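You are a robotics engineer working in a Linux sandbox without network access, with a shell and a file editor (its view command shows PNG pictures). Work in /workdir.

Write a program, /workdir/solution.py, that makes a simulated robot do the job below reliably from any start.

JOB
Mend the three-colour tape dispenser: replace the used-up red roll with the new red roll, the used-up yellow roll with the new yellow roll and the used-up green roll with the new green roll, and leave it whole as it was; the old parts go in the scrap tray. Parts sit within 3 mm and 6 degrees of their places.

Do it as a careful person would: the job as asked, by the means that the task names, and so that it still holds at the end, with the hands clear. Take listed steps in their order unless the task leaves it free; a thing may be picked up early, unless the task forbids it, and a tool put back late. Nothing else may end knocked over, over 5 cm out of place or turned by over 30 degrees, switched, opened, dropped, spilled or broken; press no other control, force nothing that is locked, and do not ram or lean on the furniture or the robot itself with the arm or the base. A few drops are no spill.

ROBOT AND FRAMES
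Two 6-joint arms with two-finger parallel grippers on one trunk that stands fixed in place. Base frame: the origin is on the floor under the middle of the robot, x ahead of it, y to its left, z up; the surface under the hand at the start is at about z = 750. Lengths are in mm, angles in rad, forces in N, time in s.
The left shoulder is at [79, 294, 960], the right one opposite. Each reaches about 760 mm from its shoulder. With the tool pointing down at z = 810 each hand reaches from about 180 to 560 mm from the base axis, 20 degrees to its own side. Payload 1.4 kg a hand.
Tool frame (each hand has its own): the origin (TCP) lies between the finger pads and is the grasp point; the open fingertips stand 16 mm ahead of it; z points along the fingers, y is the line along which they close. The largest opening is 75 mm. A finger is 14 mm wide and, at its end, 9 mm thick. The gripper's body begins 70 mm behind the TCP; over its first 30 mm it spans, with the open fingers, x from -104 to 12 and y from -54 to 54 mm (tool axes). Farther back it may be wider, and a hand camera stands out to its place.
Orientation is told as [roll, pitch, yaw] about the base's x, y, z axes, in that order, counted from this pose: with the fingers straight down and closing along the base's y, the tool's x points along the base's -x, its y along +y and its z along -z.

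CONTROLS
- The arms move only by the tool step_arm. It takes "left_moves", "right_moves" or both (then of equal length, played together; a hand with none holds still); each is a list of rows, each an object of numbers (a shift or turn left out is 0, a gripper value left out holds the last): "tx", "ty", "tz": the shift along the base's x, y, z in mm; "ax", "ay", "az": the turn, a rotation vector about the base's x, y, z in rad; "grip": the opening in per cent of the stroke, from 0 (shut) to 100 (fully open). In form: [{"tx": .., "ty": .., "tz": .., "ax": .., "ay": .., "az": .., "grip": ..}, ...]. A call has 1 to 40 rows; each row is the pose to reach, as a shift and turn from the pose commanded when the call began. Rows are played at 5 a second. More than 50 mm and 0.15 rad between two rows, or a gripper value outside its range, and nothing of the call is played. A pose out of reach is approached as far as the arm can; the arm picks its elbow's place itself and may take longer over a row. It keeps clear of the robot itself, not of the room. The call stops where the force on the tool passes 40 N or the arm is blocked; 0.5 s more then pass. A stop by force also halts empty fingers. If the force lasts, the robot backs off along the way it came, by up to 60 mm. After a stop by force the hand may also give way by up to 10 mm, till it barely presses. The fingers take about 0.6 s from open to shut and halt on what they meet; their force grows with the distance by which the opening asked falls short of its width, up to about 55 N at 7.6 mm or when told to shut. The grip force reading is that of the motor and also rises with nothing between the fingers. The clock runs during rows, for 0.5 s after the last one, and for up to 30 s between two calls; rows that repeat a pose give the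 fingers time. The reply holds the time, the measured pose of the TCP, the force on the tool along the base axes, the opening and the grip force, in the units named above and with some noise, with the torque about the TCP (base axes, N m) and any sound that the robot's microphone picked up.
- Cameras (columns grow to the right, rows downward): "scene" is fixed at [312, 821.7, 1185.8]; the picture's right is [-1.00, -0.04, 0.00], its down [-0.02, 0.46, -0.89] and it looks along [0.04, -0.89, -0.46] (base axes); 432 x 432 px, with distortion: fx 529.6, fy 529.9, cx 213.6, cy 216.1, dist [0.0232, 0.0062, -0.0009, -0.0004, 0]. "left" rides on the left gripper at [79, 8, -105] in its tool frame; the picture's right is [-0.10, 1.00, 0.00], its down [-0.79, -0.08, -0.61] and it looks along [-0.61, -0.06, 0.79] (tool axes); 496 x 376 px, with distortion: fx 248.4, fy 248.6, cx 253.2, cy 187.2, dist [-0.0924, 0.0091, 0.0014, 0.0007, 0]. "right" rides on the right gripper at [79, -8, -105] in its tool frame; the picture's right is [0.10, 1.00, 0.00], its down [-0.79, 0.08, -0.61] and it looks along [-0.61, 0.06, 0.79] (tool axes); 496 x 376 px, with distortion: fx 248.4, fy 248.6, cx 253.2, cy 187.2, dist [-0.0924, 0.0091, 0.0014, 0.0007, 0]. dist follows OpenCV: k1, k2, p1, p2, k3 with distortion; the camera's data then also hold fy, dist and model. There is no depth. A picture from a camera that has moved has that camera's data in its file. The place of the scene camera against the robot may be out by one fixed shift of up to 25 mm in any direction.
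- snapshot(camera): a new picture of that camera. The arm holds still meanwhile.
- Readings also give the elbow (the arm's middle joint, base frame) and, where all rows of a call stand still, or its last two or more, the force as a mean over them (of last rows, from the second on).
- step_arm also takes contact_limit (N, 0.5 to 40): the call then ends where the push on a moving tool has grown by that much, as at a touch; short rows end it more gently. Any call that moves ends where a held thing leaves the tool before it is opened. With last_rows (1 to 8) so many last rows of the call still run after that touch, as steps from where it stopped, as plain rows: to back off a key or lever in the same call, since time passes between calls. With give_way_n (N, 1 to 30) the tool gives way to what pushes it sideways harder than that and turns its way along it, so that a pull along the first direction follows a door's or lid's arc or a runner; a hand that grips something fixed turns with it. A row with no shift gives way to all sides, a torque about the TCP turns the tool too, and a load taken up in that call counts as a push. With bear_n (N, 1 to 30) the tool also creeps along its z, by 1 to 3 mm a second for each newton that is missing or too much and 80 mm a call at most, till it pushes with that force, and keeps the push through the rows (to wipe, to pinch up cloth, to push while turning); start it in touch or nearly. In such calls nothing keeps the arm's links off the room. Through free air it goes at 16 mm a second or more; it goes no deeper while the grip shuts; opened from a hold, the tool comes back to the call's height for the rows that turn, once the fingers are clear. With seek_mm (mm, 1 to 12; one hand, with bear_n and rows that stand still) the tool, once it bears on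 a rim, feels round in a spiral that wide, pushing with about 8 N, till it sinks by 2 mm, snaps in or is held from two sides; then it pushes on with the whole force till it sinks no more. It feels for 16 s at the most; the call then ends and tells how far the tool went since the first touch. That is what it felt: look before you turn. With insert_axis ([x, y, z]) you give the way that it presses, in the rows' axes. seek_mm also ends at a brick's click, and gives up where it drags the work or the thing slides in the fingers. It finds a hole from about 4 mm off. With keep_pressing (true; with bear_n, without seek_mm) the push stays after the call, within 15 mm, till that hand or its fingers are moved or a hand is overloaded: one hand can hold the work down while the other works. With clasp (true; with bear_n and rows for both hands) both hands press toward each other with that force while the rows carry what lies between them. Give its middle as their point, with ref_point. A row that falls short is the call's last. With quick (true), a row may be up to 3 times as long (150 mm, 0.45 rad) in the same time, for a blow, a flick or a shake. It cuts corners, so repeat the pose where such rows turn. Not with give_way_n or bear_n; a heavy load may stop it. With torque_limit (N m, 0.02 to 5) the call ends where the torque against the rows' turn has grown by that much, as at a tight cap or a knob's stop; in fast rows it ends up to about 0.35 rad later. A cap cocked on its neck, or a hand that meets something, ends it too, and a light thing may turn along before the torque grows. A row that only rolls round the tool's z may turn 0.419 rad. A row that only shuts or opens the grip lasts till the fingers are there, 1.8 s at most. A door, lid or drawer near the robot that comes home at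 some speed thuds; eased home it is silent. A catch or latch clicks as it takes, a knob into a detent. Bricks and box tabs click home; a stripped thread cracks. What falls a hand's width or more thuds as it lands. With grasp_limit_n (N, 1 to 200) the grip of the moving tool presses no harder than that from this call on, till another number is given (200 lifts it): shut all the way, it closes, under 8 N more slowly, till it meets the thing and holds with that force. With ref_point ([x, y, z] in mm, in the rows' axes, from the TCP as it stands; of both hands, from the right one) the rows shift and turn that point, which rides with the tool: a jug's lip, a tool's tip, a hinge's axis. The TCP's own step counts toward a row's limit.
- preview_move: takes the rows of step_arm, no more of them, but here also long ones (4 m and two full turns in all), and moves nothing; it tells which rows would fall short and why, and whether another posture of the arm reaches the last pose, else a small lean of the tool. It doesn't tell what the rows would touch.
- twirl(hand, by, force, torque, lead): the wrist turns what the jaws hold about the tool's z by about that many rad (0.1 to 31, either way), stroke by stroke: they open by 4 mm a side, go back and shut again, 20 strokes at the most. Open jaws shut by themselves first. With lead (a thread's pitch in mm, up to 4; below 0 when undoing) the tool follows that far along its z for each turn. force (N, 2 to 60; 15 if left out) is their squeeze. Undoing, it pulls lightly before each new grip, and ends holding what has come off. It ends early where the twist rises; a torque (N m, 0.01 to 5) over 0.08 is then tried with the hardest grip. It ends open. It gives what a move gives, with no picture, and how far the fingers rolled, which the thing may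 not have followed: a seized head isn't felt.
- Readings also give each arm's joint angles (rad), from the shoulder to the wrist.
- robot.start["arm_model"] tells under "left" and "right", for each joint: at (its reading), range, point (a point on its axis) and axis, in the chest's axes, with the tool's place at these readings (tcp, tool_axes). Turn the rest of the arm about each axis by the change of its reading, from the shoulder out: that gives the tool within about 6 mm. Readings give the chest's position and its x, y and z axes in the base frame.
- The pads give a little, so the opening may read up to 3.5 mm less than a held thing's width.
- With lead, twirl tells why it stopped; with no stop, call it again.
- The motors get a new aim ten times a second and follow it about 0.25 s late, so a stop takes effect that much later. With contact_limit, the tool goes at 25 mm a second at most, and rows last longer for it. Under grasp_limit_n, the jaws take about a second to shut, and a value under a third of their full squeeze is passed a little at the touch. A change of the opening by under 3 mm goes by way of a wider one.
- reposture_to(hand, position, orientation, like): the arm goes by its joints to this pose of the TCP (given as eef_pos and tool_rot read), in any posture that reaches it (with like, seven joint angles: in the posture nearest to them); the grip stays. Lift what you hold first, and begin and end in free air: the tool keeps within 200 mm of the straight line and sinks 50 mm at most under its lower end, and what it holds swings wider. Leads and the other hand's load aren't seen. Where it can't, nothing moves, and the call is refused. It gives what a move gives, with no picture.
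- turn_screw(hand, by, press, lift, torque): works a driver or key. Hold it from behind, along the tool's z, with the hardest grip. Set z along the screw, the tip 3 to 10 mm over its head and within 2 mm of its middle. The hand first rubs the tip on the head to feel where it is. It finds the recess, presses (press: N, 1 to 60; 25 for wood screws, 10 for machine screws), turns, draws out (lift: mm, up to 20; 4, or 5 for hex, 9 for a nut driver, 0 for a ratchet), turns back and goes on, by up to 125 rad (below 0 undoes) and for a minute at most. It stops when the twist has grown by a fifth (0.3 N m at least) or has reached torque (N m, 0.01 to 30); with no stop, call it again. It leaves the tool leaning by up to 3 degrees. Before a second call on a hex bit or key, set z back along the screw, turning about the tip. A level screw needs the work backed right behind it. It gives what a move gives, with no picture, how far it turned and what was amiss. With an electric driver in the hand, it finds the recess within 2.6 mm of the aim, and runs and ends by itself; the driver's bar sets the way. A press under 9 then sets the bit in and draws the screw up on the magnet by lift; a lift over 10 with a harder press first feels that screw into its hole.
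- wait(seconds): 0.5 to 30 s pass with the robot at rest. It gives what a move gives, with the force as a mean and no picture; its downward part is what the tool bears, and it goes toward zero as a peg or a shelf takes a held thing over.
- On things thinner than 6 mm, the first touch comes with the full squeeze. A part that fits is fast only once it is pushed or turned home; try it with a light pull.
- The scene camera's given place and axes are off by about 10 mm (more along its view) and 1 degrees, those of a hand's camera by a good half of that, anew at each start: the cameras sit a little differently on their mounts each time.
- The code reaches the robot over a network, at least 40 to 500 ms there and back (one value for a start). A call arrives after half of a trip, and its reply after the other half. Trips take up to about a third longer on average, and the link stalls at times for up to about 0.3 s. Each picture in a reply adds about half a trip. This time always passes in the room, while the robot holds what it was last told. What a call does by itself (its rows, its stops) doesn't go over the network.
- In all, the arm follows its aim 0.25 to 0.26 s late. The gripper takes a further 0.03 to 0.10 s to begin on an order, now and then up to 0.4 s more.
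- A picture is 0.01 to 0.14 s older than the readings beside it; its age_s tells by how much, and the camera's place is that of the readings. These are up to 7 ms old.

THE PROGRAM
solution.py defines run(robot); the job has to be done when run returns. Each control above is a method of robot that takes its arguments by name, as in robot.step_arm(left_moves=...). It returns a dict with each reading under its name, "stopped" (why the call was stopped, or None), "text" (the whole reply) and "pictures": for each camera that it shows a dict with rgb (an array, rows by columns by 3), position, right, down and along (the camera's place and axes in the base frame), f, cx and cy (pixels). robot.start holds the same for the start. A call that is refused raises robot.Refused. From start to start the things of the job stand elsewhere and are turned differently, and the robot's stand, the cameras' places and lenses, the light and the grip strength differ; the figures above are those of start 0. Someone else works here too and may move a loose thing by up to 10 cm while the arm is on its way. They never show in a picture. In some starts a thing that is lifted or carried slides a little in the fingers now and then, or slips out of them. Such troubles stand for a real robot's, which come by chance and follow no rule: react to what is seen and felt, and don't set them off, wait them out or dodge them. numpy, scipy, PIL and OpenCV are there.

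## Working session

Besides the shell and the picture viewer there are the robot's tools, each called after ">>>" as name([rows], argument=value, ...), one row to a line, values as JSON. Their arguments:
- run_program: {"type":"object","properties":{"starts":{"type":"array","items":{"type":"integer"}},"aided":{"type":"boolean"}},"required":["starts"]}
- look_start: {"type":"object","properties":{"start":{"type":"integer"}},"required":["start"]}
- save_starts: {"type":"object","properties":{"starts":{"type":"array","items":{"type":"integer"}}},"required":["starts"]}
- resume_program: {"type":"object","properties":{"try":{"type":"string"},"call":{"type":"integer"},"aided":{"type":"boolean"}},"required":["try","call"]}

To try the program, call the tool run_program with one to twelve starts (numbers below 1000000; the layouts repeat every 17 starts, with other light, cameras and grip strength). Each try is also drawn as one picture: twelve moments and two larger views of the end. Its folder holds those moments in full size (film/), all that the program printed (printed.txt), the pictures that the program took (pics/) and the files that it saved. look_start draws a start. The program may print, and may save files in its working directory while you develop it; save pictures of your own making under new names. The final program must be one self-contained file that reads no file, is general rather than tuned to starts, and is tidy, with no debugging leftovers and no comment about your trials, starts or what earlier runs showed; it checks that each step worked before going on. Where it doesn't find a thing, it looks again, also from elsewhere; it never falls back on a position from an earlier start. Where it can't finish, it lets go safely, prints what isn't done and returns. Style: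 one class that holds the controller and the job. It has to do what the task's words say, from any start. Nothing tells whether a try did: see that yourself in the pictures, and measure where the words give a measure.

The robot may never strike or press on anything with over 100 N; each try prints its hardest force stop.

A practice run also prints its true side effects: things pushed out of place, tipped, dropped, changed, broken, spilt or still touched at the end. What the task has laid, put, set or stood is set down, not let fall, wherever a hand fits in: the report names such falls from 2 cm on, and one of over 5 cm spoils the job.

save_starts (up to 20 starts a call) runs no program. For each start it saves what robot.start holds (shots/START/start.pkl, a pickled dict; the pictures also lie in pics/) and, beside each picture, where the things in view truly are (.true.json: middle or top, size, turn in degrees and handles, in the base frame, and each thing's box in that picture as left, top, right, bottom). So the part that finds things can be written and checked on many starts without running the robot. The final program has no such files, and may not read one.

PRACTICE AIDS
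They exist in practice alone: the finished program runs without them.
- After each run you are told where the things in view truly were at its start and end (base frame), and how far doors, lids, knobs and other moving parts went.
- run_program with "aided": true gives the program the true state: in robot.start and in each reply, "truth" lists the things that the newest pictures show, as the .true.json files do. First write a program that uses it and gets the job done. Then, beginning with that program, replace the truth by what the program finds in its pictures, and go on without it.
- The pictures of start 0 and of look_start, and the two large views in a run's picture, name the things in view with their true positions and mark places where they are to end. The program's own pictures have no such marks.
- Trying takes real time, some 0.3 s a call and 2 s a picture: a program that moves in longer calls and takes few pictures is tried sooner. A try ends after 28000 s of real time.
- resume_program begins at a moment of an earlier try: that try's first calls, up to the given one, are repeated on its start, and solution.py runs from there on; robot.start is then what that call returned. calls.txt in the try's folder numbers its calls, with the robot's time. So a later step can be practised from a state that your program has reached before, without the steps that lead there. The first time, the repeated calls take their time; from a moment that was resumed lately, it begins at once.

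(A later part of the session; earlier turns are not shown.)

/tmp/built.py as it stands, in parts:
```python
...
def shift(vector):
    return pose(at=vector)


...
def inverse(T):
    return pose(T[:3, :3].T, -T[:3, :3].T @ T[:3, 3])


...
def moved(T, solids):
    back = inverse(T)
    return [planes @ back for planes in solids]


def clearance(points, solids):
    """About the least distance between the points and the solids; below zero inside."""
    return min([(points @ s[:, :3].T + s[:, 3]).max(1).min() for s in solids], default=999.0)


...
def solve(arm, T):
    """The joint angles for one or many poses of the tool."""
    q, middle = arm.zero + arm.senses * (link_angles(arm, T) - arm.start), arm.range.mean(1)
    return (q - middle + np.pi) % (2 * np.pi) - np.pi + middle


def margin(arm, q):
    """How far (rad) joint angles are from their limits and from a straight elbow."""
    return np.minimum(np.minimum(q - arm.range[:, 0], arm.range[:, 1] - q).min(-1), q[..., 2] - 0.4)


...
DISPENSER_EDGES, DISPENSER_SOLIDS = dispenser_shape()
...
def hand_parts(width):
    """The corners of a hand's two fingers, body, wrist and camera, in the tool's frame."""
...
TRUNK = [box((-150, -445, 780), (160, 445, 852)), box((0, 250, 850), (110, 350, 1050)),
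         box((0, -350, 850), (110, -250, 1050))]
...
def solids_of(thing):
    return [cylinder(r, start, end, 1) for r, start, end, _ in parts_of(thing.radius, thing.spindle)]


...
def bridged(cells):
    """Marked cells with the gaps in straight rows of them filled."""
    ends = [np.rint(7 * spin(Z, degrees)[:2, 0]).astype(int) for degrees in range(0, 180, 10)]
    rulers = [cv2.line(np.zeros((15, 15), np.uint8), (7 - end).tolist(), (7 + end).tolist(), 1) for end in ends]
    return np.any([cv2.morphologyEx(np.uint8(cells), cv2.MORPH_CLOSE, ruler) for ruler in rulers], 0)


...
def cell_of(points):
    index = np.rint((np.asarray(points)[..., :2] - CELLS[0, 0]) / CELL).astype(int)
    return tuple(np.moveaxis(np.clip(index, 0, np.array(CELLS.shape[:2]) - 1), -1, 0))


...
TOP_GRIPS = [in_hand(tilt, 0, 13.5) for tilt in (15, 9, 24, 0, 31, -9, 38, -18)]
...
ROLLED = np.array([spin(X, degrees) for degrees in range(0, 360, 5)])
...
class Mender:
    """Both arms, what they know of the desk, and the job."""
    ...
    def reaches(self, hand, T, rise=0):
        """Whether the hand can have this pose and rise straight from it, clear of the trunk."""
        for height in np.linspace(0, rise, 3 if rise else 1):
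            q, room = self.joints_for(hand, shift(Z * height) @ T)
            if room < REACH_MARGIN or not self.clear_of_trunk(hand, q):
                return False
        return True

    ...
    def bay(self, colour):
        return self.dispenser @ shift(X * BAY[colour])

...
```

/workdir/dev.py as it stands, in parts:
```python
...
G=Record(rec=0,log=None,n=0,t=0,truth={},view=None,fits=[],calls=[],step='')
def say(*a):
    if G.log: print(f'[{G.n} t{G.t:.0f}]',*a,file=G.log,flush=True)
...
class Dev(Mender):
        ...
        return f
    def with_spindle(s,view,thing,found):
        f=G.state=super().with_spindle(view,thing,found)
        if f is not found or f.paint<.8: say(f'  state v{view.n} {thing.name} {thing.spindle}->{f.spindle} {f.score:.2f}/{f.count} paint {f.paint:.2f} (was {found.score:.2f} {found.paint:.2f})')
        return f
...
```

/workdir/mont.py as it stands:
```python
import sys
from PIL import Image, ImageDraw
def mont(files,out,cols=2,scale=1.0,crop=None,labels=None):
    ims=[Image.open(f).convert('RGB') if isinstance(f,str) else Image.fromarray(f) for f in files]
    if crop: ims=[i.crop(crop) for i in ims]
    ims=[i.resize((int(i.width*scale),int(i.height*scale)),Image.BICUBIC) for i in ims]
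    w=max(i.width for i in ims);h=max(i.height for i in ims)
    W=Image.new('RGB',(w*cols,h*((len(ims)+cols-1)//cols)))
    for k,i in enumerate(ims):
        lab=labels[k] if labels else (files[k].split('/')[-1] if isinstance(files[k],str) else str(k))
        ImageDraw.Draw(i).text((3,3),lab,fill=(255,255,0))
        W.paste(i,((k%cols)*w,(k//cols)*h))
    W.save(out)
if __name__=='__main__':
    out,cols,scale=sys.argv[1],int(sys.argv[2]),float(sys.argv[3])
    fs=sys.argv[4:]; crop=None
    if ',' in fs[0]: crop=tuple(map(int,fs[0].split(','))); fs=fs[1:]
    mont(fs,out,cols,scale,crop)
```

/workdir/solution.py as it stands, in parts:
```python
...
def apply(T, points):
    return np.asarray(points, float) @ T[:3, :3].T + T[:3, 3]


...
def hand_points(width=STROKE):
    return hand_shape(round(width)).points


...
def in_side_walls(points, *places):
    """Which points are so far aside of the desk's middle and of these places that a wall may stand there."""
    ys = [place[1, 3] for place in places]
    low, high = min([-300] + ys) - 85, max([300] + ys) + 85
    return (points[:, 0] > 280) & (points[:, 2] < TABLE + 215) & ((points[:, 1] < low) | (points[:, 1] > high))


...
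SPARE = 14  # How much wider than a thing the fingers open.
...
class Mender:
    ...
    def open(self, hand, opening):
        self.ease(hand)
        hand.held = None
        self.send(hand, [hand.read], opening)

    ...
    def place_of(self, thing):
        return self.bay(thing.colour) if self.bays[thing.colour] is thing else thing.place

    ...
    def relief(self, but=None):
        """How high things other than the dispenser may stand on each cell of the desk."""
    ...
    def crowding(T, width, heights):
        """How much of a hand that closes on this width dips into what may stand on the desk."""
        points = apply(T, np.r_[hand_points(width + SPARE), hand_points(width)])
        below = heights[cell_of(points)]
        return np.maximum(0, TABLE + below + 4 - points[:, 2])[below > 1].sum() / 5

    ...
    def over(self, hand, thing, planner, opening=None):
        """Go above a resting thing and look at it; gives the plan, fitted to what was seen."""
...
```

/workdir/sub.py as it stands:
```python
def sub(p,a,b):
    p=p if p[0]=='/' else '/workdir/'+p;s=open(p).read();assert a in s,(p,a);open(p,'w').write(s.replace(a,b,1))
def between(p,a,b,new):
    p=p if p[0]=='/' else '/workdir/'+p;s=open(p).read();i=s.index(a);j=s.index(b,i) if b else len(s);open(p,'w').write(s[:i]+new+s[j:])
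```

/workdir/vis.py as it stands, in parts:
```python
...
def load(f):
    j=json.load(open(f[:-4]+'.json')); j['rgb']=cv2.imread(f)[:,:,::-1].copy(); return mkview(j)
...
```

View /workdir/v/m.jpg

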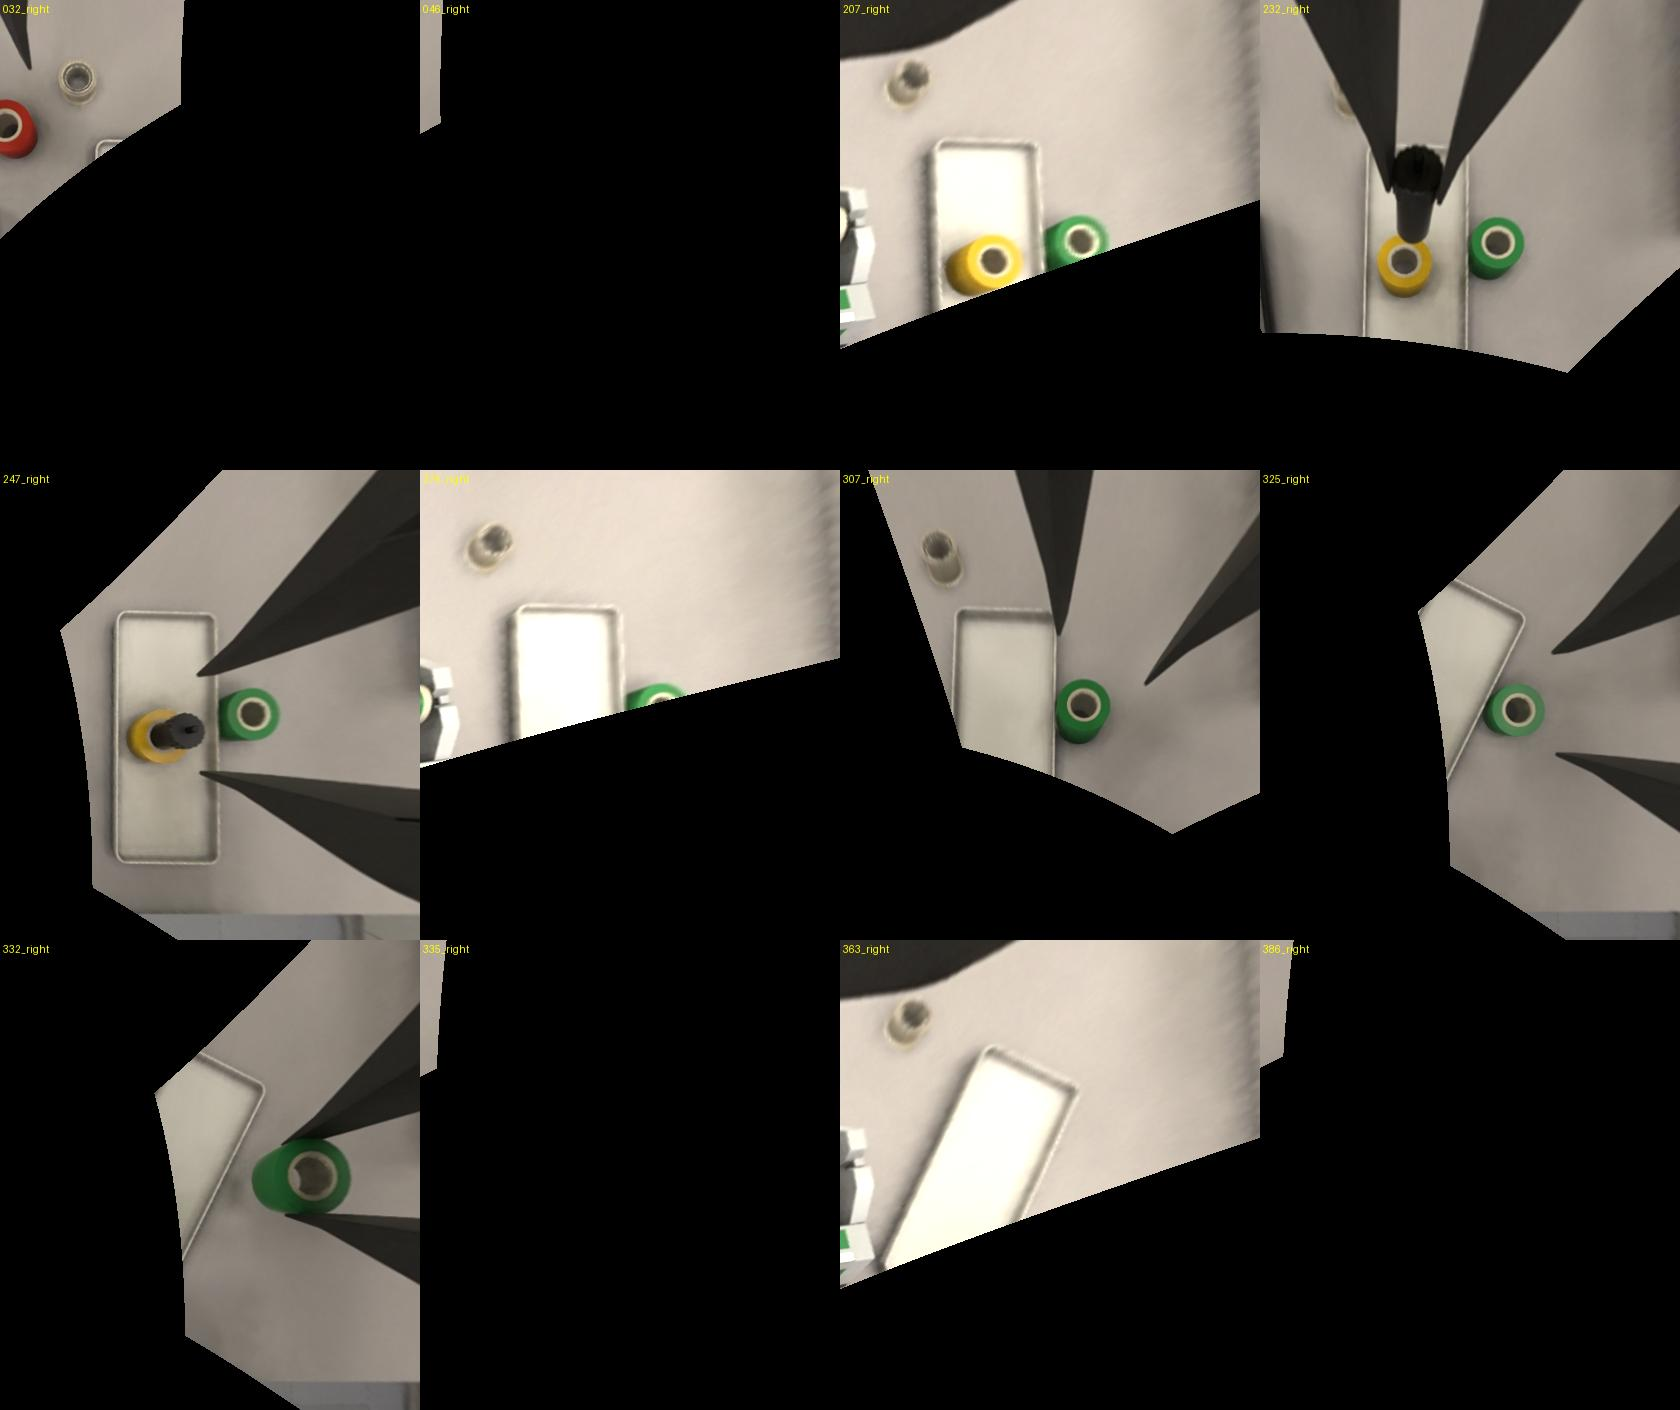

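```bash
cd /workdir && python3 - <<'E'
from sub import sub
sub('dev.py','''    def with_spindle(s,view,thing,found):''','''    def over(s,hand,thing,planner,opening=None):
        p=super().over(hand,thing,planner,opening)
        h=s.relief(thing)
        say(f'  over {hand.name} {thing.name} cost {p.cost:.0f} crowd {s.crowding(p.T,p.width,h):.0f} walls {in_side_walls(apply(p.T,hand_points(p.width+SPARE)),s.place_of(thing)).sum()} at',s.place_of(thing)[:3,3],'y',np.round(p.T[:3,1]*100))
        d={k:v for k,v in s.__dict__.items() if k!='robot'}
        pickle.dump((d,hand.name,thing.name,p),open(f'dbg/over_{G.n:03d}.pkl','wb'))
        return p
    def with_spindle(s,view,thing,found):''')
E
printf "import sys; sys.path.insert(0,'/workdir')\nfrom dev import run\n" > solution.py; cat solution.py; python3 -c "import dev"
```

```text
import sys; sys.path.insert(0,'/workdir')
from dev import run
```

>>> run_program(starts=[222,227,229,230], aided=true)

```text
start 222: the program ran to its end; ended at 880 s after 444 calls; force stops 0; side effects: none; picture: runs/039_start222/film.png
truly, at the start (base frame, mm): three-colour tape dispenser middle [326.0, -95.0, 778.0], turned -81.0 degrees; ribbed spindle middle [341.0, -38.0, 795.0], turned -86.0 degrees; ribbed spindle middle [349.0, -92.0, 795.0], turned -86.0 degrees; ribbed spindle middle [357.0, -145.0, 795.0], turned -86.0 degrees; red roll middle [493.0, -200.0, 759.0], turned 99.0 degrees; yellow roll middle [347.0, -333.0, 763.0], turned -116.0 degrees; green roll middle [370.0, -428.0, 759.0], turned -16.0 degrees; used-up red roll middle [341.0, -38.0, 795.0], turned 99.0 degrees; used-up yellow roll middle [349.0, -92.0, 795.0], turned 99.0 degrees; used-up green roll middle [357.0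, -145.0, 795.0], turned 99.0 degrees; scrap top [422.0, 154.0, 754.0], turned -120.0 degrees; supply tray middle [349.0, -346.0, 756.0], turned -90.0 degrees; scrap tray middle [422.0, 154.0, 762.0], turned -120.0 degrees; clear tape roll middle [551.0, -272.0, 756.0], turned -90.0 degrees; empty tape core middle [572.0, -117.0, 787.0], turned 100.0 degrees; tape spindle middle [572.0, -113.0, 787.0], turned 90.0 degrees
truly, at the end (base frame, mm): three-colour tape dispenser middle [327.0, -95.0, 778.0], turned -81.0 degrees; ribbed spindle middle [341.0, -37.0, 795.0], turned -171.0 degrees; ribbed spindle middle [349.0, -91.0, 795.0], turned -171.0 degrees; ribbed spindle middle [357.0, -144.0, 795.0], turned -171.0 degrees; red roll middle [341.0, -37.0, 795.0], turned -171.0 degrees; yellow roll middle [349.0, -91.0, 795.0], turned -171.0 degrees; green roll middle [357.0, -144.0, 795.0], turned -171.0 degrees; used-up red roll middle [465.0, 125.0, 771.0], turned 60.0 degrees; used-up yellow roll middle [380.0, 185.0, 771.0], turned -120.0 degrees; used-up green roll middle [420.0, 153.0, 771.0], turned 60.0 degrees; scrap top [422.0, 154.0, 754.0], turned -120.0 degrees; supply tray middle [350.0, -345.0, 756.0], turned -92.0 degrees; scrap tray middle [422.0, 154.0, 762.0], turned -120.0 degrees; tape end middle [527.0, -271.0, 756.0], slid to 0.0 (shut 0.0, open 90.0); clear tape roll middle [551.0, -272.0, 756.0], turned -90.0 degrees; front right aerial middle [620.0, 253.0, 820.0], turned to -16.2 degrees (shut 0.0, open -75.0)
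truly, parts that move: front right aerial turns from 0 (shut) to -75 (open) degrees: -16.2 at the start, -16.2 to -16.2 on the way, -16.2 at the end; tape end slides from 0 (shut) to 90 (open) mm: 0 at the start, 0 to 0 on the way, 0 at the end; right aerial turns from 0 (shut) to -75 (open) degrees: -5.1 at the start, -5.1 to -5.1 on the way, -5.1 at the end; pairing button slides from 0 (shut) to 2 (open) mm: -0 at the start, -0 to -0 on the way, -0 at the end; front left aerial turns from 0 (shut) to 75 (open) degrees: 63.7 at the start, 63.7 to 63.7 on the way, 63.7 at the end
the right hand does not get hold of the new green roll
The dispenser is mended.

start 227: the program ran to its end; ended at 729 s after 410 calls; force stops 0; side effects: none; picture: runs/039_start227/film.png
truly, at the start (base frame, mm): three-colour tape dispenser middle [322.0, -61.0, 778.0], turned -74.0 degrees; ribbed spindle middle [329.0, -2.0, 795.0], turned -78.0 degrees; ribbed spindle middle [344.0, -54.0, 795.0], turned -78.0 degrees; ribbed spindle middle [359.0, -106.0, 795.0], turned -78.0 degrees; red roll middle [186.0, -455.0, 759.0], turned 172.0 degrees; yellow roll middle [328.0, -231.0, 759.0], turned -40.0 degrees; green roll middle [429.0, -230.0, 759.0], turned 2.0 degrees; used-up red roll middle [329.0, -2.0, 795.0], turned 107.0 degrees; used-up yellow roll middle [344.0, -54.0, 795.0], turned 107.0 degrees; used-up green roll middle [359.0, -106.0, 795.0], turned 107.0 degrees; scrap top [355.0, 173.0, 754.0], turned -81.0 degrees; supply tray middle [295.0, -340.0, 756.0], turned -90.0 degrees; scrap tray middle [355.0, 173.0, 762.0], turned -81.0 degrees; clear tape roll middle [501.0, -272.0, 756.0], turned -90.0 degrees; tape spindle middle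 [522.0, -113.0, 787.0], turned 90.0 degrees; empty tape core middle [522.0, -117.0, 787.0], turned 100.0 degrees
truly, at the end (base frame, mm): three-colour tape dispenser middle [322.0, -61.0, 778.0], turned -74.0 degrees; ribbed spindle middle [330.0, -2.0, 795.0], turned -164.0 degrees; ribbed spindle middle [345.0, -54.0, 795.0], turned 16.0 degrees; ribbed spindle middle [359.0, -106.0, 795.0], turned -163.0 degrees; red roll middle [330.0, -2.0, 795.0], turned -164.0 degrees; yellow roll middle [345.0, -54.0, 795.0], turned 16.0 degrees; green roll middle [359.0, -106.0, 795.0], turned -163.0 degrees; used-up red roll middle [406.0, 186.0, 771.0], turned -80.0 degrees; used-up yellow roll middle [338.0, 149.0, 771.0], turned -125.0 degrees; used-up green roll middle [322.0, 192.0, 771.0], turned 10.0 degrees; scrap top [355.0, 173.0, 754.0], turned -81.0 degrees; supply tray middle [295.0, -340.0, 756.0], turned -90.0 degrees; scrap tray middle [355.0, 173.0, 762.0], turned -81.0 degrees; clear tape roll middle [501.0, -272.0, 756.0], turned -90.0 degrees; front right aerial middle [570.0, 253.0, 820.0], turned to -16.2 degrees (shut 0.0, open -75.0); empty tape core middle [522.0, -117.0, 787.0], turned 100.0 degrees
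truly, parts that move: front right aerial turns from 0 (shut) to -75 (open) degrees: -16.2 at the start, -16.2 to -16.2 on the way, -16.2 at the end; tape end slides from 0 (shut) to 90 (open) mm: 0 at the start, 0 to 0 on the way, 0 at the end; right aerial turns from 0 (shut) to -75 (open) degrees: -5.1 at the start, -5.1 to -5.1 on the way, -5.1 at the end; pairing button slides from 0 (shut) to 2 (open) mm: -0 at the start, -0 to -0 on the way, -0 at the end
The dispenser is mended.

start 229: the program ran to its end; ended at 726 s after 438 calls; force stops 0; side effects: none; picture: runs/039_start229/film.png
truly, at the start (base frame, mm): three-colour tape dispenser middle [368.0, -16.0, 778.0], turned -83.0 degrees; ribbed spindle middle [385.0, 41.0, 795.0], turned -88.0 degrees; ribbed spindle middle [391.0, -13.0, 795.0], turned -88.0 degrees; ribbed spindle middle [397.0, -67.0, 795.0], turned -88.0 degrees; red roll middle [509.0, -103.0, 759.0], turned 161.0 degrees; yellow roll middle [281.0, -198.0, 759.0], turned -76.0 degrees; green roll middle [294.0, -375.0, 759.0], turned -82.0 degrees; used-up red roll middle [385.0, 41.0, 795.0], turned 97.0 degrees; used-up yellow roll middle [391.0, -13.0, 795.0], turned 97.0 degrees; used-up green roll middle [397.0, -67.0, 795.0], turned 97.0 degrees; scrap top [381.0, 207.0, 754.0], turned -98.0 degrees; scrap tray middle [381.0, 207.0, 762.0], turned -98.0 degrees; supply tray middle [395.0, -290.0, 756.0], turned -90.0 degrees; clear tape roll middle [601.0, -222.0, 756.0], turned -90.0 degrees; empty tape core middle [622.0, -67.0, 787.0], turned 100.0 degrees; tape spindle middle [622.0, -63.0, 787.0], turned 90.0 degrees
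truly, at the end (base frame, mm): three-colour tape dispenser middle [368.0, -15.0, 778.0], turned -83.0 degrees; ribbed spindle middle [385.0, 42.0, 795.0], turned -173.0 degrees; ribbed spindle middle [391.0, -12.0, 795.0], turned -173.0 degrees; ribbed spindle middle [397.0, -66.0, 795.0], turned -173.0 degrees; red roll middle [385.0, 42.0, 795.0], turned 7.0 degrees; yellow roll middle [391.0, -12.0, 795.0], turned -173.0 degrees; green roll middle [397.0, -66.0, 795.0], turned -173.0 degrees; used-up red roll middle [431.0, 202.0, 771.0], turned -98.0 degrees; used-up yellow roll middle [368.0, 213.0, 771.0], turned -98.0 degrees; used-up green roll middle [330.0, 186.0, 771.0], turned 126.0 degrees; scrap top [381.0, 207.0, 754.0], turned -98.0 degrees; supply tray middle [395.0, -290.0, 756.0], turned -90.0 degrees; scrap tray middle [381.0, 207.0, 762.0], turned -98.0 degrees; tape end middle [577.0, -221.0, 756.0], slid to 0.0 (shut 0.0, open 90.0); clear tape roll middle [601.0, -222.0, 756.0], turned -90.0 degrees; stapler arm middle [331.0, -801.0, 791.0], turned to -0.0 degrees (shut 0.0, open 9.0)
truly, parts that move: tape end slides from 0 (shut) to 90 (open) mm: 0 at the start, 0 to 0 on the way, 0 at the end; stapler arm turns from 0 (shut) to 9 (open) degrees: -0 at the start, -0 to -0 on the way, -0 at the end; front right aerial turns from 0 (shut) to -75 (open) degrees: -16.2 at the start, -16.2 to -16.2 on the way, -16.2 at the end
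the right hand does not get hold of the new green roll
the right arm stopped: stopped in row 5 (right hand): the held thing left the tool; the commanded pose is now the measured one
The dispenser is mended.

start 230: the program ran to its end; ended at 767 s after 448 calls; force stops 0; side effects: none; picture: runs/039_start230/film.png
truly, at the start (base frame, mm): three-colour tape dispenser middle [451.0, 85.0, 778.0], turned -84.0 degrees; ribbed spindle middle [468.0, 142.0, 795.0], turned -89.0 degrees; ribbed spindle middle [474.0, 88.0, 795.0], turned -89.0 degrees; ribbed spindle middle [479.0, 34.0, 795.0], turned -89.0 degrees; red roll middle [539.0, -361.0, 759.0], turned -7.0 degrees; yellow roll middle [406.0, -114.0, 759.0], turned -170.0 degrees; green roll middle [624.0, -100.0, 759.0], turned 116.0 degrees; used-up red roll middle [468.0, 142.0, 795.0], turned 97.0 degrees; used-up yellow roll middle [474.0, 88.0, 795.0], turned 97.0 degrees; used-up green roll middle [479.0, 34.0, 795.0], turned 97.0 degrees; scrap top [459.0, 300.0, 754.0], turned -59.0 degrees; scrap tray middle [459.0, 300.0, 762.0], turned -59.0 degrees; supply tray middle [495.0, -240.0, 756.0], turned -90.0 degrees
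truly, at the end (base frame, mm): three-colour tape dispenser middle [451.0, 85.0, 778.0], turned -84.0 degrees; ribbed spindle middle [469.0, 142.0, 795.0], turned -174.0 degrees; ribbed spindle middle [473.0, 88.0, 795.0], turned -174.0 degrees; ribbed spindle middle [479.0, 35.0, 795.0], turned -174.0 degrees; red roll middle [469.0, 142.0, 795.0], turned -174.0 degrees; yellow roll middle [473.0, 88.0, 795.0], turned 6.0 degrees; green roll middle [479.0, 35.0, 795.0], turned 6.0 degrees; used-up red roll middle [502.0, 323.0, 771.0], turned 121.0 degrees; used-up yellow roll middle [418.0, 271.0, 771.0], turned 121.0 degrees; used-up green roll middle [462.0, 298.0, 771.0], turned 121.0 degrees; scrap top [459.0, 300.0, 754.0], turned -59.0 degrees; scrap tray middle [459.0, 300.0, 762.0], turned -59.0 degrees; supply tray middle [495.0, -240.0, 756.0], turned -90.0 degrees; stapler arm middle [431.0, -751.0, 791.0], turned to -0.0 degrees (shut 0.0, open 9.0)
truly, parts that move: stapler arm turns from 0 (shut) to 9 (open) degrees: -0 at the start, -0 to -0 on the way, -0 at the end; tape end slides from 0 (shut) to 90 (open) mm: 0 at the start, 0 to 0 on the way, 0 at the end; front right aerial turns from 0 (shut) to -75 (open) degrees: -16.2 at the start, -16.2 to -16.2 on the way, -16.2 at the end; right aerial turns from 0 (shut) to -75 (open) degrees: -5.1 at the start, -5.1 to -5.1 on the way, -5.1 at the end; router power button slides from 0 (shut) to 2 (open) mm: -0 at the start, -0 to -0 on the way, -0 at the end
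The dispenser is mended.
```

```bash
cd /workdir && for s in 222 229; do echo "### $s"; grep -n -B9 -A3 "RECOVER" runs/039_start$s/log.txt | grep -v "learn\|truth\|holds" | sed -E 's/ +/ /g; s/^[0-9]+[-:]//' | cut -c1-170; done; grep -h "  over" runs/039_*/log.txt | grep "new" | sed -E 's/ +/ /g; s/ t[0-9]+\]/]/' | cut -c1-120
```

```text
### 222
[292 t594] measure v292 0.86/170 [ 375. -424.8 756.8] ax[ 2 1 100] off [-3.3 1.2 2.1] 1.2deg
[293 t598] settle right 0 calls err [0.5 0.2 0.2] 0.6deg True
[294 t598] measure v294 0.79/156 [ 373.5 -424.3 757.8] ax[ 1 1 100] off [-1.5 0.5 1. ] 1.0deg
[295 t603] settle right 0 calls err [ 1.8 -0.7 0.1] 0.5deg True
[296 t603] measure v296 0.81/159 [ 375.2 -425.3 757.5] ax[ 1 1 100] off [ 1.7 -1. -0.3] 0.7deg
[296 t603] over right new green roll cost 348 crowd 587 walls 0 at [ 375.2 -425.3 757.5] y [20. 98. -1.]
[300 t610] approach right to 0 err [ 0.3 -0.6 0.3] q3 2.12
[300 t610] settle right 0 calls err [ 0.3 -0.6 0.3] 0.4deg True
[301 t615] shut right for 54.0 w 57.1 False other moved 
[301 t615] RECOVER the right hand does not get hold of the new green roll
[306 t622] == draw_spindle green
### 229
[337 t574] measure v337 0.89/129 [ 411.3 -151.4 756.8] ax[ 0 0 100] off [ 0.1 0.4 -0.4] 0.1deg
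[344 t580] approach right to 1 err [1.5 0.4 1.4] q3 1.95
[346 t582] == seat green
[346 t582] == pick right new green roll
[348 t585] measure v348 0.84/133 [ 412.6 -150.4 757. ] ax[ 0 -2 100] off [1.3 1. 0.1] 1.0deg
[348 t585] over right new green roll cost 7 crowd 5 walls 0 at [ 412.6 -150.4 757. ] y [-50. 87. 1.]
[352 t591] approach right to 0 err [-0.8 2.3 9.7] q3 1.92
[355 t595] settle right 3 calls err [-0.1 2.5 8.2] 1.6deg False
[355 t595] RECOVER the right hand does not get hold of the new green roll
[361 t602] == seat green
[361 t602] == pick right new green roll
[362 t606] settle right 0 calls err [2.1 3.4 5.5] 0.8deg True
[363 t606] measure v363 0.69/108 [ 413. -150.7 757.7] ax[ 0 0 100] off [ 0.3 -0.3 0.7] 0.3deg
[363 t606] over right new green roll cost 18 crowd 0 walls 0 at [ 413. -150.7 757.7] y [-100. 0. 0.]
[367 t612] approach right to 0 err [ 0.7 -0.4 0.5] q3 1.84
[367 t612] settle right 0 calls err [ 0.7 -0.4 0.5] 0.2deg True
[368 t614] shut right for 54.0 w 52.9 True other moved 
[369 t617] !! step_arm stopped in row 5 (right hand): the held thing left the tool; the commanded pose is now the measured one ['stopped in row 5 (right hand): the held t
[369 t617] RECOVER the right arm stopped: stopped in row 5 (right hand): the held thing left the tool; the commanded pose is now the measured one
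[374 t623] == seat green
[25] over right new red roll cost 101 crowd 59 walls 0 at [ 495.4 -189.7 758.1] y [-100. -6. -1.]
[85] over right new red roll cost 1 crowd 0 walls 0 at [460.6 -20.1 760.8] y [-50. 87. 0.]
[99] over right new red roll cost 2 crowd 0 walls 0 at [460.1 -21.8 761.8] y [-50. 87. 1.]
[161] over right new yellow roll cost 138 crowd 93 walls 1 at [ 347. -330.5 760.7] y [ 98. -20. 0.]
[220] over right new yellow roll cost 1 crowd 0 walls 0 at [465.7 -17.3 759.8] y [-50. 87. 0.]
[234] over right new yellow roll cost 2 crowd 0 walls 0 at [466.1 -16.8 759.7] y [-50. 87. 4.]
[296] over right new green roll cost 348 crowd 587 walls 0 at [ 375.2 -425.3 757.5] y [20. 98. -1.]
[308] over right new green roll cost 328 crowd 323 walls 0 at [ 373.6 -426.2 758. ] y [100. 6. -1.]
[370] over right new green roll cost 1 crowd 0 walls 0 at [289. 59.2 762. ] y [-87. 50. 0.]
[384] over right new green roll cost 6 crowd 37 walls 0 at [288.6 58.1 763.3] y [-97. 26. 2.]
[27] over right new red roll cost 582 crowd 473 walls 0 at [ 192.2 -460.8 759.1] y [95. 32. -2.]
[86] over right new red roll cost 2 crowd 0 walls 0 at [470.7 -4.5 760.2] y [-50. 87. 0.]
[100] over right new red roll cost 6 crowd 0 walls 0 at [470. -4.9 761.1] y [-50. 87. 0.]
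[201] over right new yellow roll cost 1 crowd 0 walls 0 at [ 332.3 -229.1 757.7] y [-32. 95. -0.]
[215] over right new yellow roll cost 65 crowd 45 walls 0 at [ 332.5 -229.2 757.2] y [-95. -32. 2.]
[278] over right new green roll cost 158 crowd 138 walls 0 at [ 433.2 -226.4 758.4] y [-89. 45. -0.]
[337] over right new green roll cost 2 crowd 0 walls 0 at [466.5 -3.4 759.5] y [-50. 87. 1.]
[351] over right new green roll cost 3 crowd 0 walls 0 at [464. -4.8 761. ] y [-50. 87. 1.]
[65] over right new red roll cost 3 crowd 0 walls 0 at [512. -91.9 756. ] y [-32. 95. -0.]
[81] over right new red roll cost 67 crowd 117 walls 0 at [508.5 -93.1 756.4] y [-55. 83. 0.]
[142] over left new yellow roll cost 264 crowd 159 walls 0 at [ 282.9 -195.4 759.9] y [83. 55. 0.]
[201] over right new yellow roll cost 12 crowd 0 walls 0 at [509.8 10.9 757.8] y [-50. 87. -0.]
[215] over right new yellow roll cost 222 crowd 0 walls 0 at [510.2 11. 758.6] y [-50. 87. 1.]
[278] over right new green roll cost 298 crowd 294 walls 0 at [ 295.3 -370.1 755.7] y [100. 6. -1.]
[334] over right new green roll cost 2 crowd 0 walls 0 at [ 411.2 -151.8 757.3] y [-50. 87. 0.]
[348] over right new green roll cost 7 crowd 5 walls 0 at [ 412.6 -150.4 757. ] y [-50. 87. 1.]
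[363] over right new green roll cost 18 crowd 0 walls 0 at [ 413. -150.7 757.7] y [-100. 0. 0.]
[380] over right new green roll cost 13 crowd 18 walls 0 at [ 408.2 -153. 757.6] y [35. 94. 0.]
[35] over right new red roll cost 127 crowd 97 walls 0 at [ 471. -331.3 757.3] y [83. 55. -1.]
[92] over right new red roll cost 2 crowd 0 walls 0 at [ 509.6 -102. 756.3] y [-50. 87. -0.]
[106] over right new red roll cost 2 crowd 0 walls 0 at [ 512. -103.1 757.4] y [-50. 87. 1.]
[171] over right new yellow roll cost 115 crowd 159 walls 0 at [ 401. -107.4 758. ] y [-100. -6. -1.]
[229] over right new yellow roll cost 2 crowd 0 walls 0 at [ 511.6 -103.7 756.9] y [-50. 87. -0.]
[243] over right new yellow roll cost 2 crowd 0 walls 0 at [ 510.9 -103.4 758.6] y [-50. 87. -0.]
[309] over right new green roll cost 221 crowd 280 walls 0 at [619.3 -90. 759.7] y [ -6. 100. -0.]
[371] over right new green roll cost 2 crowd 0 walls 0 at [ 510.2 -103.7 757.2] y [-50. 87. -0.]
[385] over right new green roll cost 2 crowd 0 walls 0 at [ 509.9 -103. 758.5] y [-50. 87. 1.]
```

```bash
cd /workdir && python3 - <<'E'
import pickle,numpy as np
C=pickle.load(open('runs/039_start229/calls.pkl','rb'))
for n in range(343,369):
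    k,kw,r=C[n-1]
    rows=kw.get('right_moves')
    print(n,k,rows and len(rows),rows and {a:round(b,1) for a,b in rows[-1].items() if a[0] in 'tg'},rows and rows[0].get('grip'),r.get('right_eef_pos'),r.get('right_force'),r.get('right_gripper_width'),r.get('heard',''))
E
./V 39 full 229:348 229:363 222:296 222:308 229:337 229:380
```

```text
343 step_arm 2 {'tx': 1.7, 'ty': -0.7, 'tz': -5.3} None [405.0, -163.6, 804.6] [-1.6, -0.2, -0.3] 28.3 
344 step_arm 1 {'tx': 1.2, 'ty': 1.0, 'tz': -3.7} None [407.7, -162.2, 802.3] [0.5, -0.4, 0.5] 28.3 
345 step_arm 1 {'tx': 0.0, 'ty': 0.0, 'tz': 0.0, 'grip': 58.7} 58.666666666666664 [407.9, -162.0, 802.4] [0.6, -0.2, 1.3] 44.3 
346 step_arm 3 {'tx': -0.2, 'ty': -0.1, 'tz': 29.8} None [407.0, -163.1, 828.9] [-0.7, -1.0, -1.7] 44.3 
347 step_arm 1 {'tx': 1.7, 'ty': 2.1, 'tz': -11.7, 'grip': 90.7} 90.66666666666667 [409.9, -160.7, 821.1] [-2.0, -1.1, 0.3] 68.3 
348 snapshot None None None None None None 
349 step_arm 3 {'tx': 0.1, 'ty': 0.9, 'tz': -25.9} None [411.0, -159.5, 795.9] [0.4, 1.0, 0.9] 68.3 
350 step_arm 2 {'tx': -0.6, 'ty': -0.6, 'tz': -12.6} None [410.4, -160.1, 783.5] [0.3, 0.2, 0.4] 68.3 
351 step_arm 2 {'tx': 0.1, 'ty': 0.1, 'tz': -8.2} None [410.5, -159.6, 781.6] [-3.1, -1.4, 6.5] 68.0 
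352 step_arm 4 {'tx': 0.0, 'ty': -0.4, 'tz': -12.2} None [409.7, -157.7, 779.1] [-3.5, -4.5, 11.8] 68.0 
353 step_arm 4 {'tx': 0.8, 'ty': -2.3, 'tz': -9.7} None [409.9, -157.5, 778.2] [-7.2, -6.0, 18.4] 68.0 
354 step_arm 4 {'tx': 0.6, 'ty': -2.5, 'tz': -8.8} None [410.1, -157.5, 777.9] [-8.0, -7.5, 22.5] 68.0 
355 step_arm 3 {'tx': 0.4, 'ty': -2.5, 'tz': -8.5} None [410.4, -157.5, 777.6] [-9.4, -10.1, 29.7] 67.9 
356 step_arm None None None [410.4, -157.4, 777.6] [-8.2, -10.0, 28.8] 68.4 
357 step_arm 3 {'tx': 0.0, 'ty': 0.0, 'tz': 0.0} None [410.4, -157.4, 777.6] [-8.0, -10.6, 29.0] 68.4 
358 step_arm None None None [410.4, -157.4, 777.6] [-8.9, -10.4, 27.6] 68.4 
359 step_arm 3 {'tx': -1.1, 'ty': 9.6, 'tz': 37.6} None [410.4, -157.9, 779.8] [-0.5, -0.9, 4.4] 68.2 
360 step_arm 1 {'tx': 0.0, 'ty': 0.0, 'tz': 0.0, 'grip': 100.0} 100.0 [411.7, -161.4, 780.1] [-0.2, -0.5, 0.7] 75.2 
361 step_arm 5 {'tx': -0.3, 'ty': -0.1, 'tz': 49.8} None [407.6, -160.6, 817.6] [0.1, 0.1, -0.7] 75.2 
362 step_arm 13 {'tx': 5.3, 'ty': -0.9, 'tz': -0.2} 90.66666666666667 [415.1, -158.1, 822.8] [-3.2, -0.4, 0.7] 67.9 
363 snapshot None None None None None None 
364 step_arm 3 {'tx': -3.2, 'ty': -3.2, 'tz': -26.6} None [411.8, -160.9, 796.9] [0.7, -0.5, 1.2] 67.9 
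365 step_arm 2 {'tx': 2.1, 'ty': -0.5, 'tz': -12.9} None [411.7, -163.0, 781.5] [-0.4, -0.5, 0.6] 67.9 
366 step_arm 2 {'tx': 2.2, 'ty': 1.6, 'tz': -5.5} None [416.9, -161.3, 777.7] [-1.0, 0.6, -0.4] 67.9 
367 step_arm 3 {'tx': -3.0, 'ty': -0.1, 'tz': -7.7} None [414.6, -161.8, 770.5] [0.4, 0.6, 0.1] 67.9 
368 step_arm 1 {'tx': 0.0, 'ty': 0.0, 'tz': 0.0, 'grip': 0.0} 0.0 [413.1, -162.2, 768.3] [-1.9, -1.6, -0.3] 52.9 
```

View /workdir/v/m.jpg

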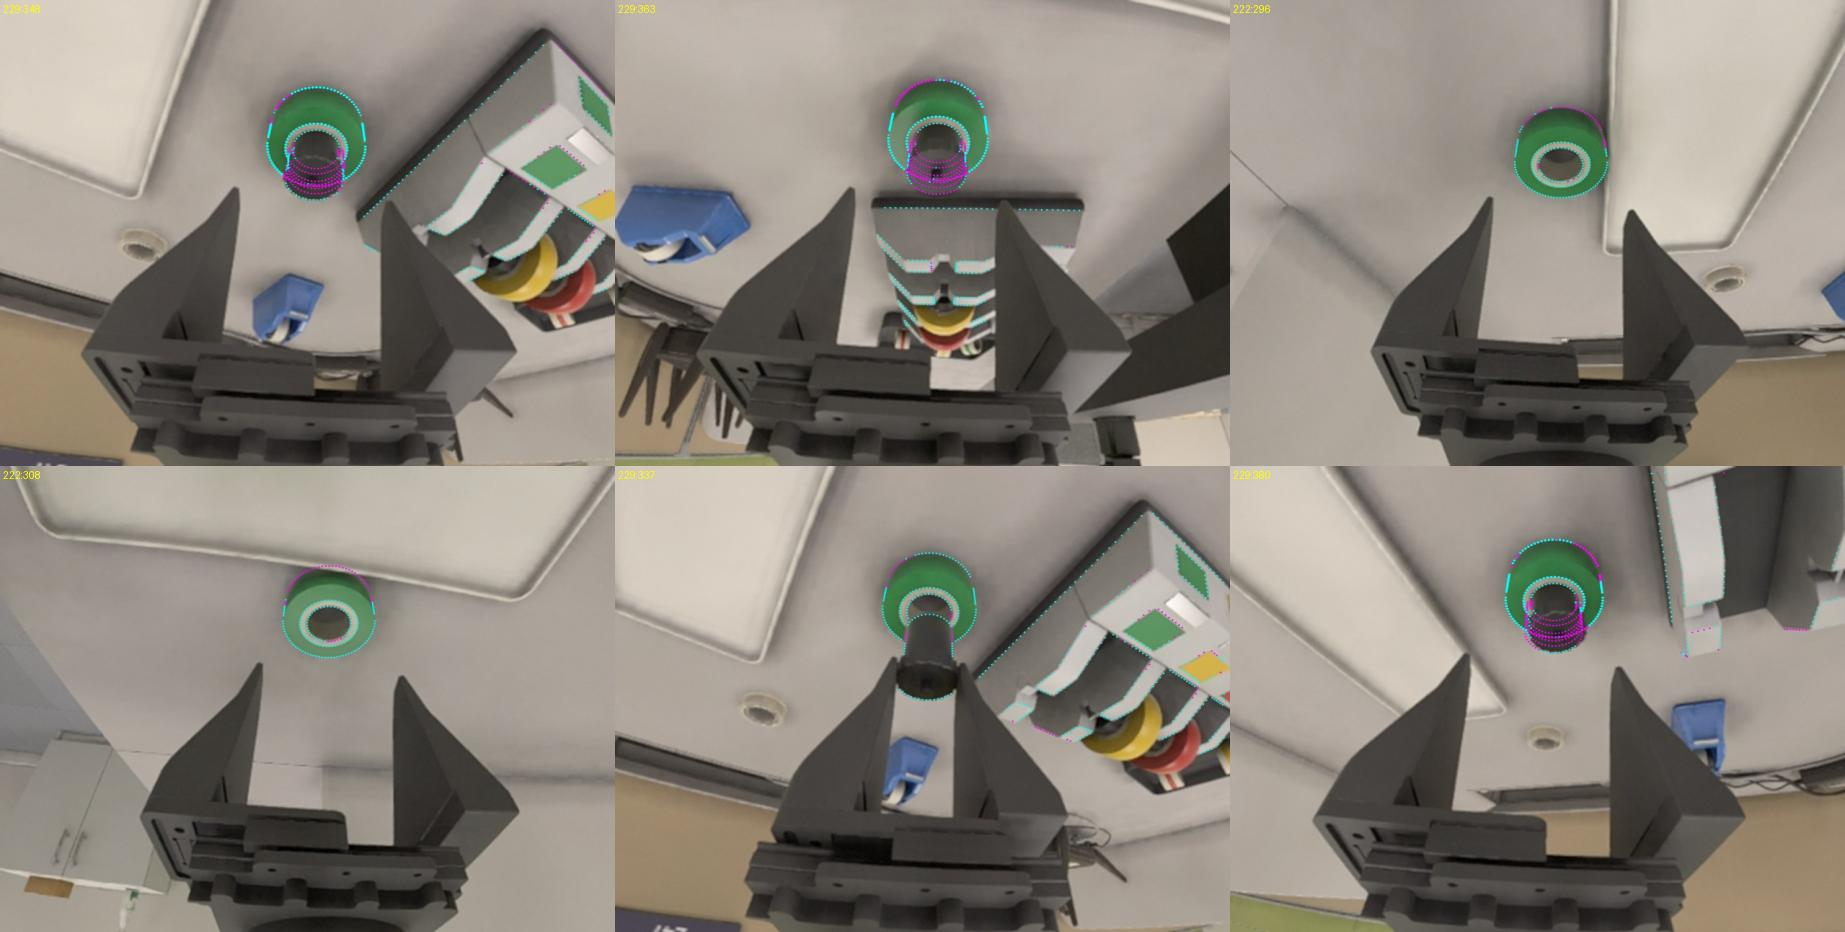

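```bash
cd /workdir && cat > t_over.py <<'E'
import pickle,sys,numpy as np,cv2
from dev import *
from mont import mont
def load(run,n):
    d,hn,tn,p=pickle.load(open(f'runs/{run}/dbg/over_{n:03d}.pkl','rb'))
    m=Mender.__new__(Mender);m.__dict__.update(d)
    return m,next(h for h in m.hands if h.name==hn),next(t for t in m.things if t.name==tn),p
if __name__=='__main__':
    m,h,t,p=load('039_start229',348)
    for up in (0,8,13):
        T=shift(Z*up)@p.T;pts=apply(T,hand_points(68))
        walls=moved(m.dispenser,DISPENSER_SOLIDS)
        print(up,'walls',clearance(pts,walls),'rolls',[round(clearance(pts,moved(m.bay(c),solids_of(x))),1) for c,x in m.bays.items() if x])
        d=np.min([(pts@s[:,:3].T+s[:,3]).max(1) for s in walls],0);k=d.argmin();print('  nearest',hand_points(68)[k],apply(inverse(m.dispenser),pts[k]))
        from scipy.spatial import ConvexHull
        # dense
        best=(99,)
        for part in hand_parts(68):
            w=np.random.default_rng(0).dirichlet(np.ones(len(part))*.05,40000)@part
            q=apply(T,w);d=np.min([(q@s[:,:3].T+s[:,3]).max(1) for s in walls],0);k=d.argmin();best=min(best,(d[k],w[k].round(1).tolist(),apply(inverse(m.dispenser),q[k]).round(1).tolist()))
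        print('  dense',best)
    m,h,t,p=load('039_start222',296)
    H=m.relief(t);place=t.place
    for g in (0,1,3):
      grip=TOP_GRIPS[g]
      for T in (place@ROLLED[::3]@inverse(grip)):
        q=solve(h.arm,T)
        if margin(h.arm,q)<.1: continue
        pts=apply(T,hand_points(68))
        print(g,np.round(T[:3,0]*100),'crowd %.0f'%m.crowding(T,54,H),'walls',in_side_walls(pts,place).sum(),'trunk %.0f'%clearance(pts,TRUNK),'q5 %.1f'%q[5],m.reaches(h,T,45))
    c=cell_of(place[:3,3]);sl=(slice(c[0]-25,c[0]+26),slice(c[1]-25,c[1]+26))
    ims=[cv2.resize(np.uint8(np.clip(a[sl],0,1)*255)[::-1,::-1],None,fx=8,fy=8,interpolation=0) for a in (H/60,m.edges,bridged(m.edges)*1.,(m.bare+4)/12)]
    mont([np.dstack([i]*3) for i in ims],'v/m.jpg',4,1.0,labels=['relief','edges','bridged','bare'])
E
python3 t_over.py
```

```text
0 walls 5.586591971248595 rolls [np.float64(94.9), np.float64(58.4)]
  nearest [-51.3  42.1 -21.9] [-93.5 -26.2  11.5]
  dense (np.float64(5.390676969927796), [-53.3, 42.2, -26.8], [-93.3, -26.7, 16.8])
8 walls 7.865871335892848 rolls [np.float64(95.0), np.float64(59.8)]
  nearest [-51.3  42.1 -21.9] [-93.6 -26.1  19.5]
  dense (np.float64(6.717553870560209), [-48.3, 41.8, -19.5], [-94.7, -24.2, 16.3])
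13 walls 9.144194490269456 rolls [np.float64(95.0), np.float64(59.8)]
  nearest [-41.8  41.  -14.2] [-97.1 -20.1  14.4]
  dense (np.float64(8.097481751514437), [-44.6, 41.3, -16.7], [-96.0, -21.8, 17.6])
0 [ 64.  72. -27.] crowd 598 walls 5 trunk 121 q5 1.9 True
0 [ 43.  86. -27.] crowd 528 walls 5 trunk 130 q5 1.7 True
0 [ 19.  94. -27.] crowd 353 walls 1 trunk 145 q5 1.4 True
0 [ -6.  96. -27.] crowd 309 walls 0 trunk 156 q5 1.1 True
0 [-31.  91. -26.] crowd 346 walls 4 trunk 150 q5 0.9 True
0 [-53.  80. -26.] crowd 432 walls 5 trunk 125 q5 0.6 True
0 [-73.  64. -26.] crowd 490 walls 5 trunk 101 q5 0.3 True
0 [-87.  43. -25.] crowd 503 walls 1 trunk 85 q5 0.1 True
0 [-95.  19. -25.] crowd 587 walls 0 trunk 77 q5 -0.2 True
0 [-97.  -6. -25.] crowd 585 walls 0 trunk 78 q5 -0.4 True
0 [-92. -31. -25.] crowd 683 walls 0 trunk 80 q5 -0.7 True
0 [-81. -53. -25.] crowd 691 walls 0 trunk 91 q5 -1.0 True
0 [-64. -72. -25.] crowd 636 walls 9 trunk 111 q5 -1.2 True
0 [-43. -87. -25.] crowd 554 walls 17 trunk 138 q5 -1.5 True
0 [-20. -95. -25.] crowd 416 walls 18 trunk 153 q5 -1.8 True
1 [ 65.  74. -17.] crowd 611 walls 7 trunk 114 q5 1.9 True
1 [ 44.  88. -17.] crowd 520 walls 7 trunk 125 q5 1.6 True
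1 [ 20.  97. -17.] crowd 349 walls 8 trunk 143 q5 1.4 True
1 [ -6.  98. -16.] crowd 308 walls 9 trunk 157 q5 1.1 True
1 [-31.  94. -16.] crowd 357 walls 8 trunk 154 q5 0.8 True
1 [-55.  82. -16.] crowd 433 walls 7 trunk 132 q5 0.6 True
1 [-74.  65. -15.] crowd 501 walls 5 trunk 110 q5 0.3 True
1 [-88.  44. -15.] crowd 534 walls 3 trunk 96 q5 0.1 True
1 [-97.  20. -15.] crowd 621 walls 0 trunk 90 q5 -0.2 True
1 [-99.  -6. -15.] crowd 606 walls 0 trunk 90 q5 -0.4 True
1 [-94. -31. -14.] crowd 702 walls 0 trunk 92 q5 -0.7 True
1 [-83. -55. -14.] crowd 698 walls 0 trunk 101 q5 -0.9 True
1 [-66. -74. -14.] crowd 644 walls 6 trunk 119 q5 -1.2 True
1 [-44. -88. -15.] crowd 579 walls 13 trunk 143 q5 -1.4 True
1 [-20. -97. -15.] crowd 460 walls 18 trunk 155 q5 -1.7 True
3 [66. 75. -1.] crowd 620 walls 11 trunk 105 q5 1.8 True
3 [45. 89. -1.] crowd 527 walls 16 trunk 119 q5 1.5 True
3 [20. 98. -1.] crowd 347 walls 17 trunk 140 q5 1.3 True
3 [ -6. 100.  -1.] crowd 320 walls 17 trunk 158 q5 1.0 True
3 [-32.  95.  -0.] crowd 365 walls 14 trunk 159 q5 0.8 True
3 [-55.  83.  -0.] crowd 447 walls 15 trunk 143 q5 0.5 True
3 [-75.  66.   0.] crowd 524 walls 10 trunk 126 q5 0.3 True
3 [-89.  45.   1.] crowd 560 walls 5 trunk 115 q5 0.1 True
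3 [-98.  20.   1.] crowd 682 walls 0 trunk 111 q5 -0.2 True
3 [-100.   -6.    1.] crowd 640 walls 0 trunk 111 q5 -0.4 True
3 [-95. -32.   1.] crowd 726 walls 0 trunk 112 q5 -0.6 True
3 [-83. -55.   1.] crowd 712 walls 0 trunk 119 q5 -0.9 True
3 [-66. -75.   1.] crowd 668 walls 3 trunk 133 q5 -1.1 True
3 [-45. -89.   1.] crowd 621 walls 6 trunk 153 q5 -1.4 True
3 [-20. -98.   1.] crowd 525 walls 9 trunk 158 q5 -1.6 True
3 [   6. -100.    1.] crowd 467 walls 9 trunk 154 q5 -1.9 True
```

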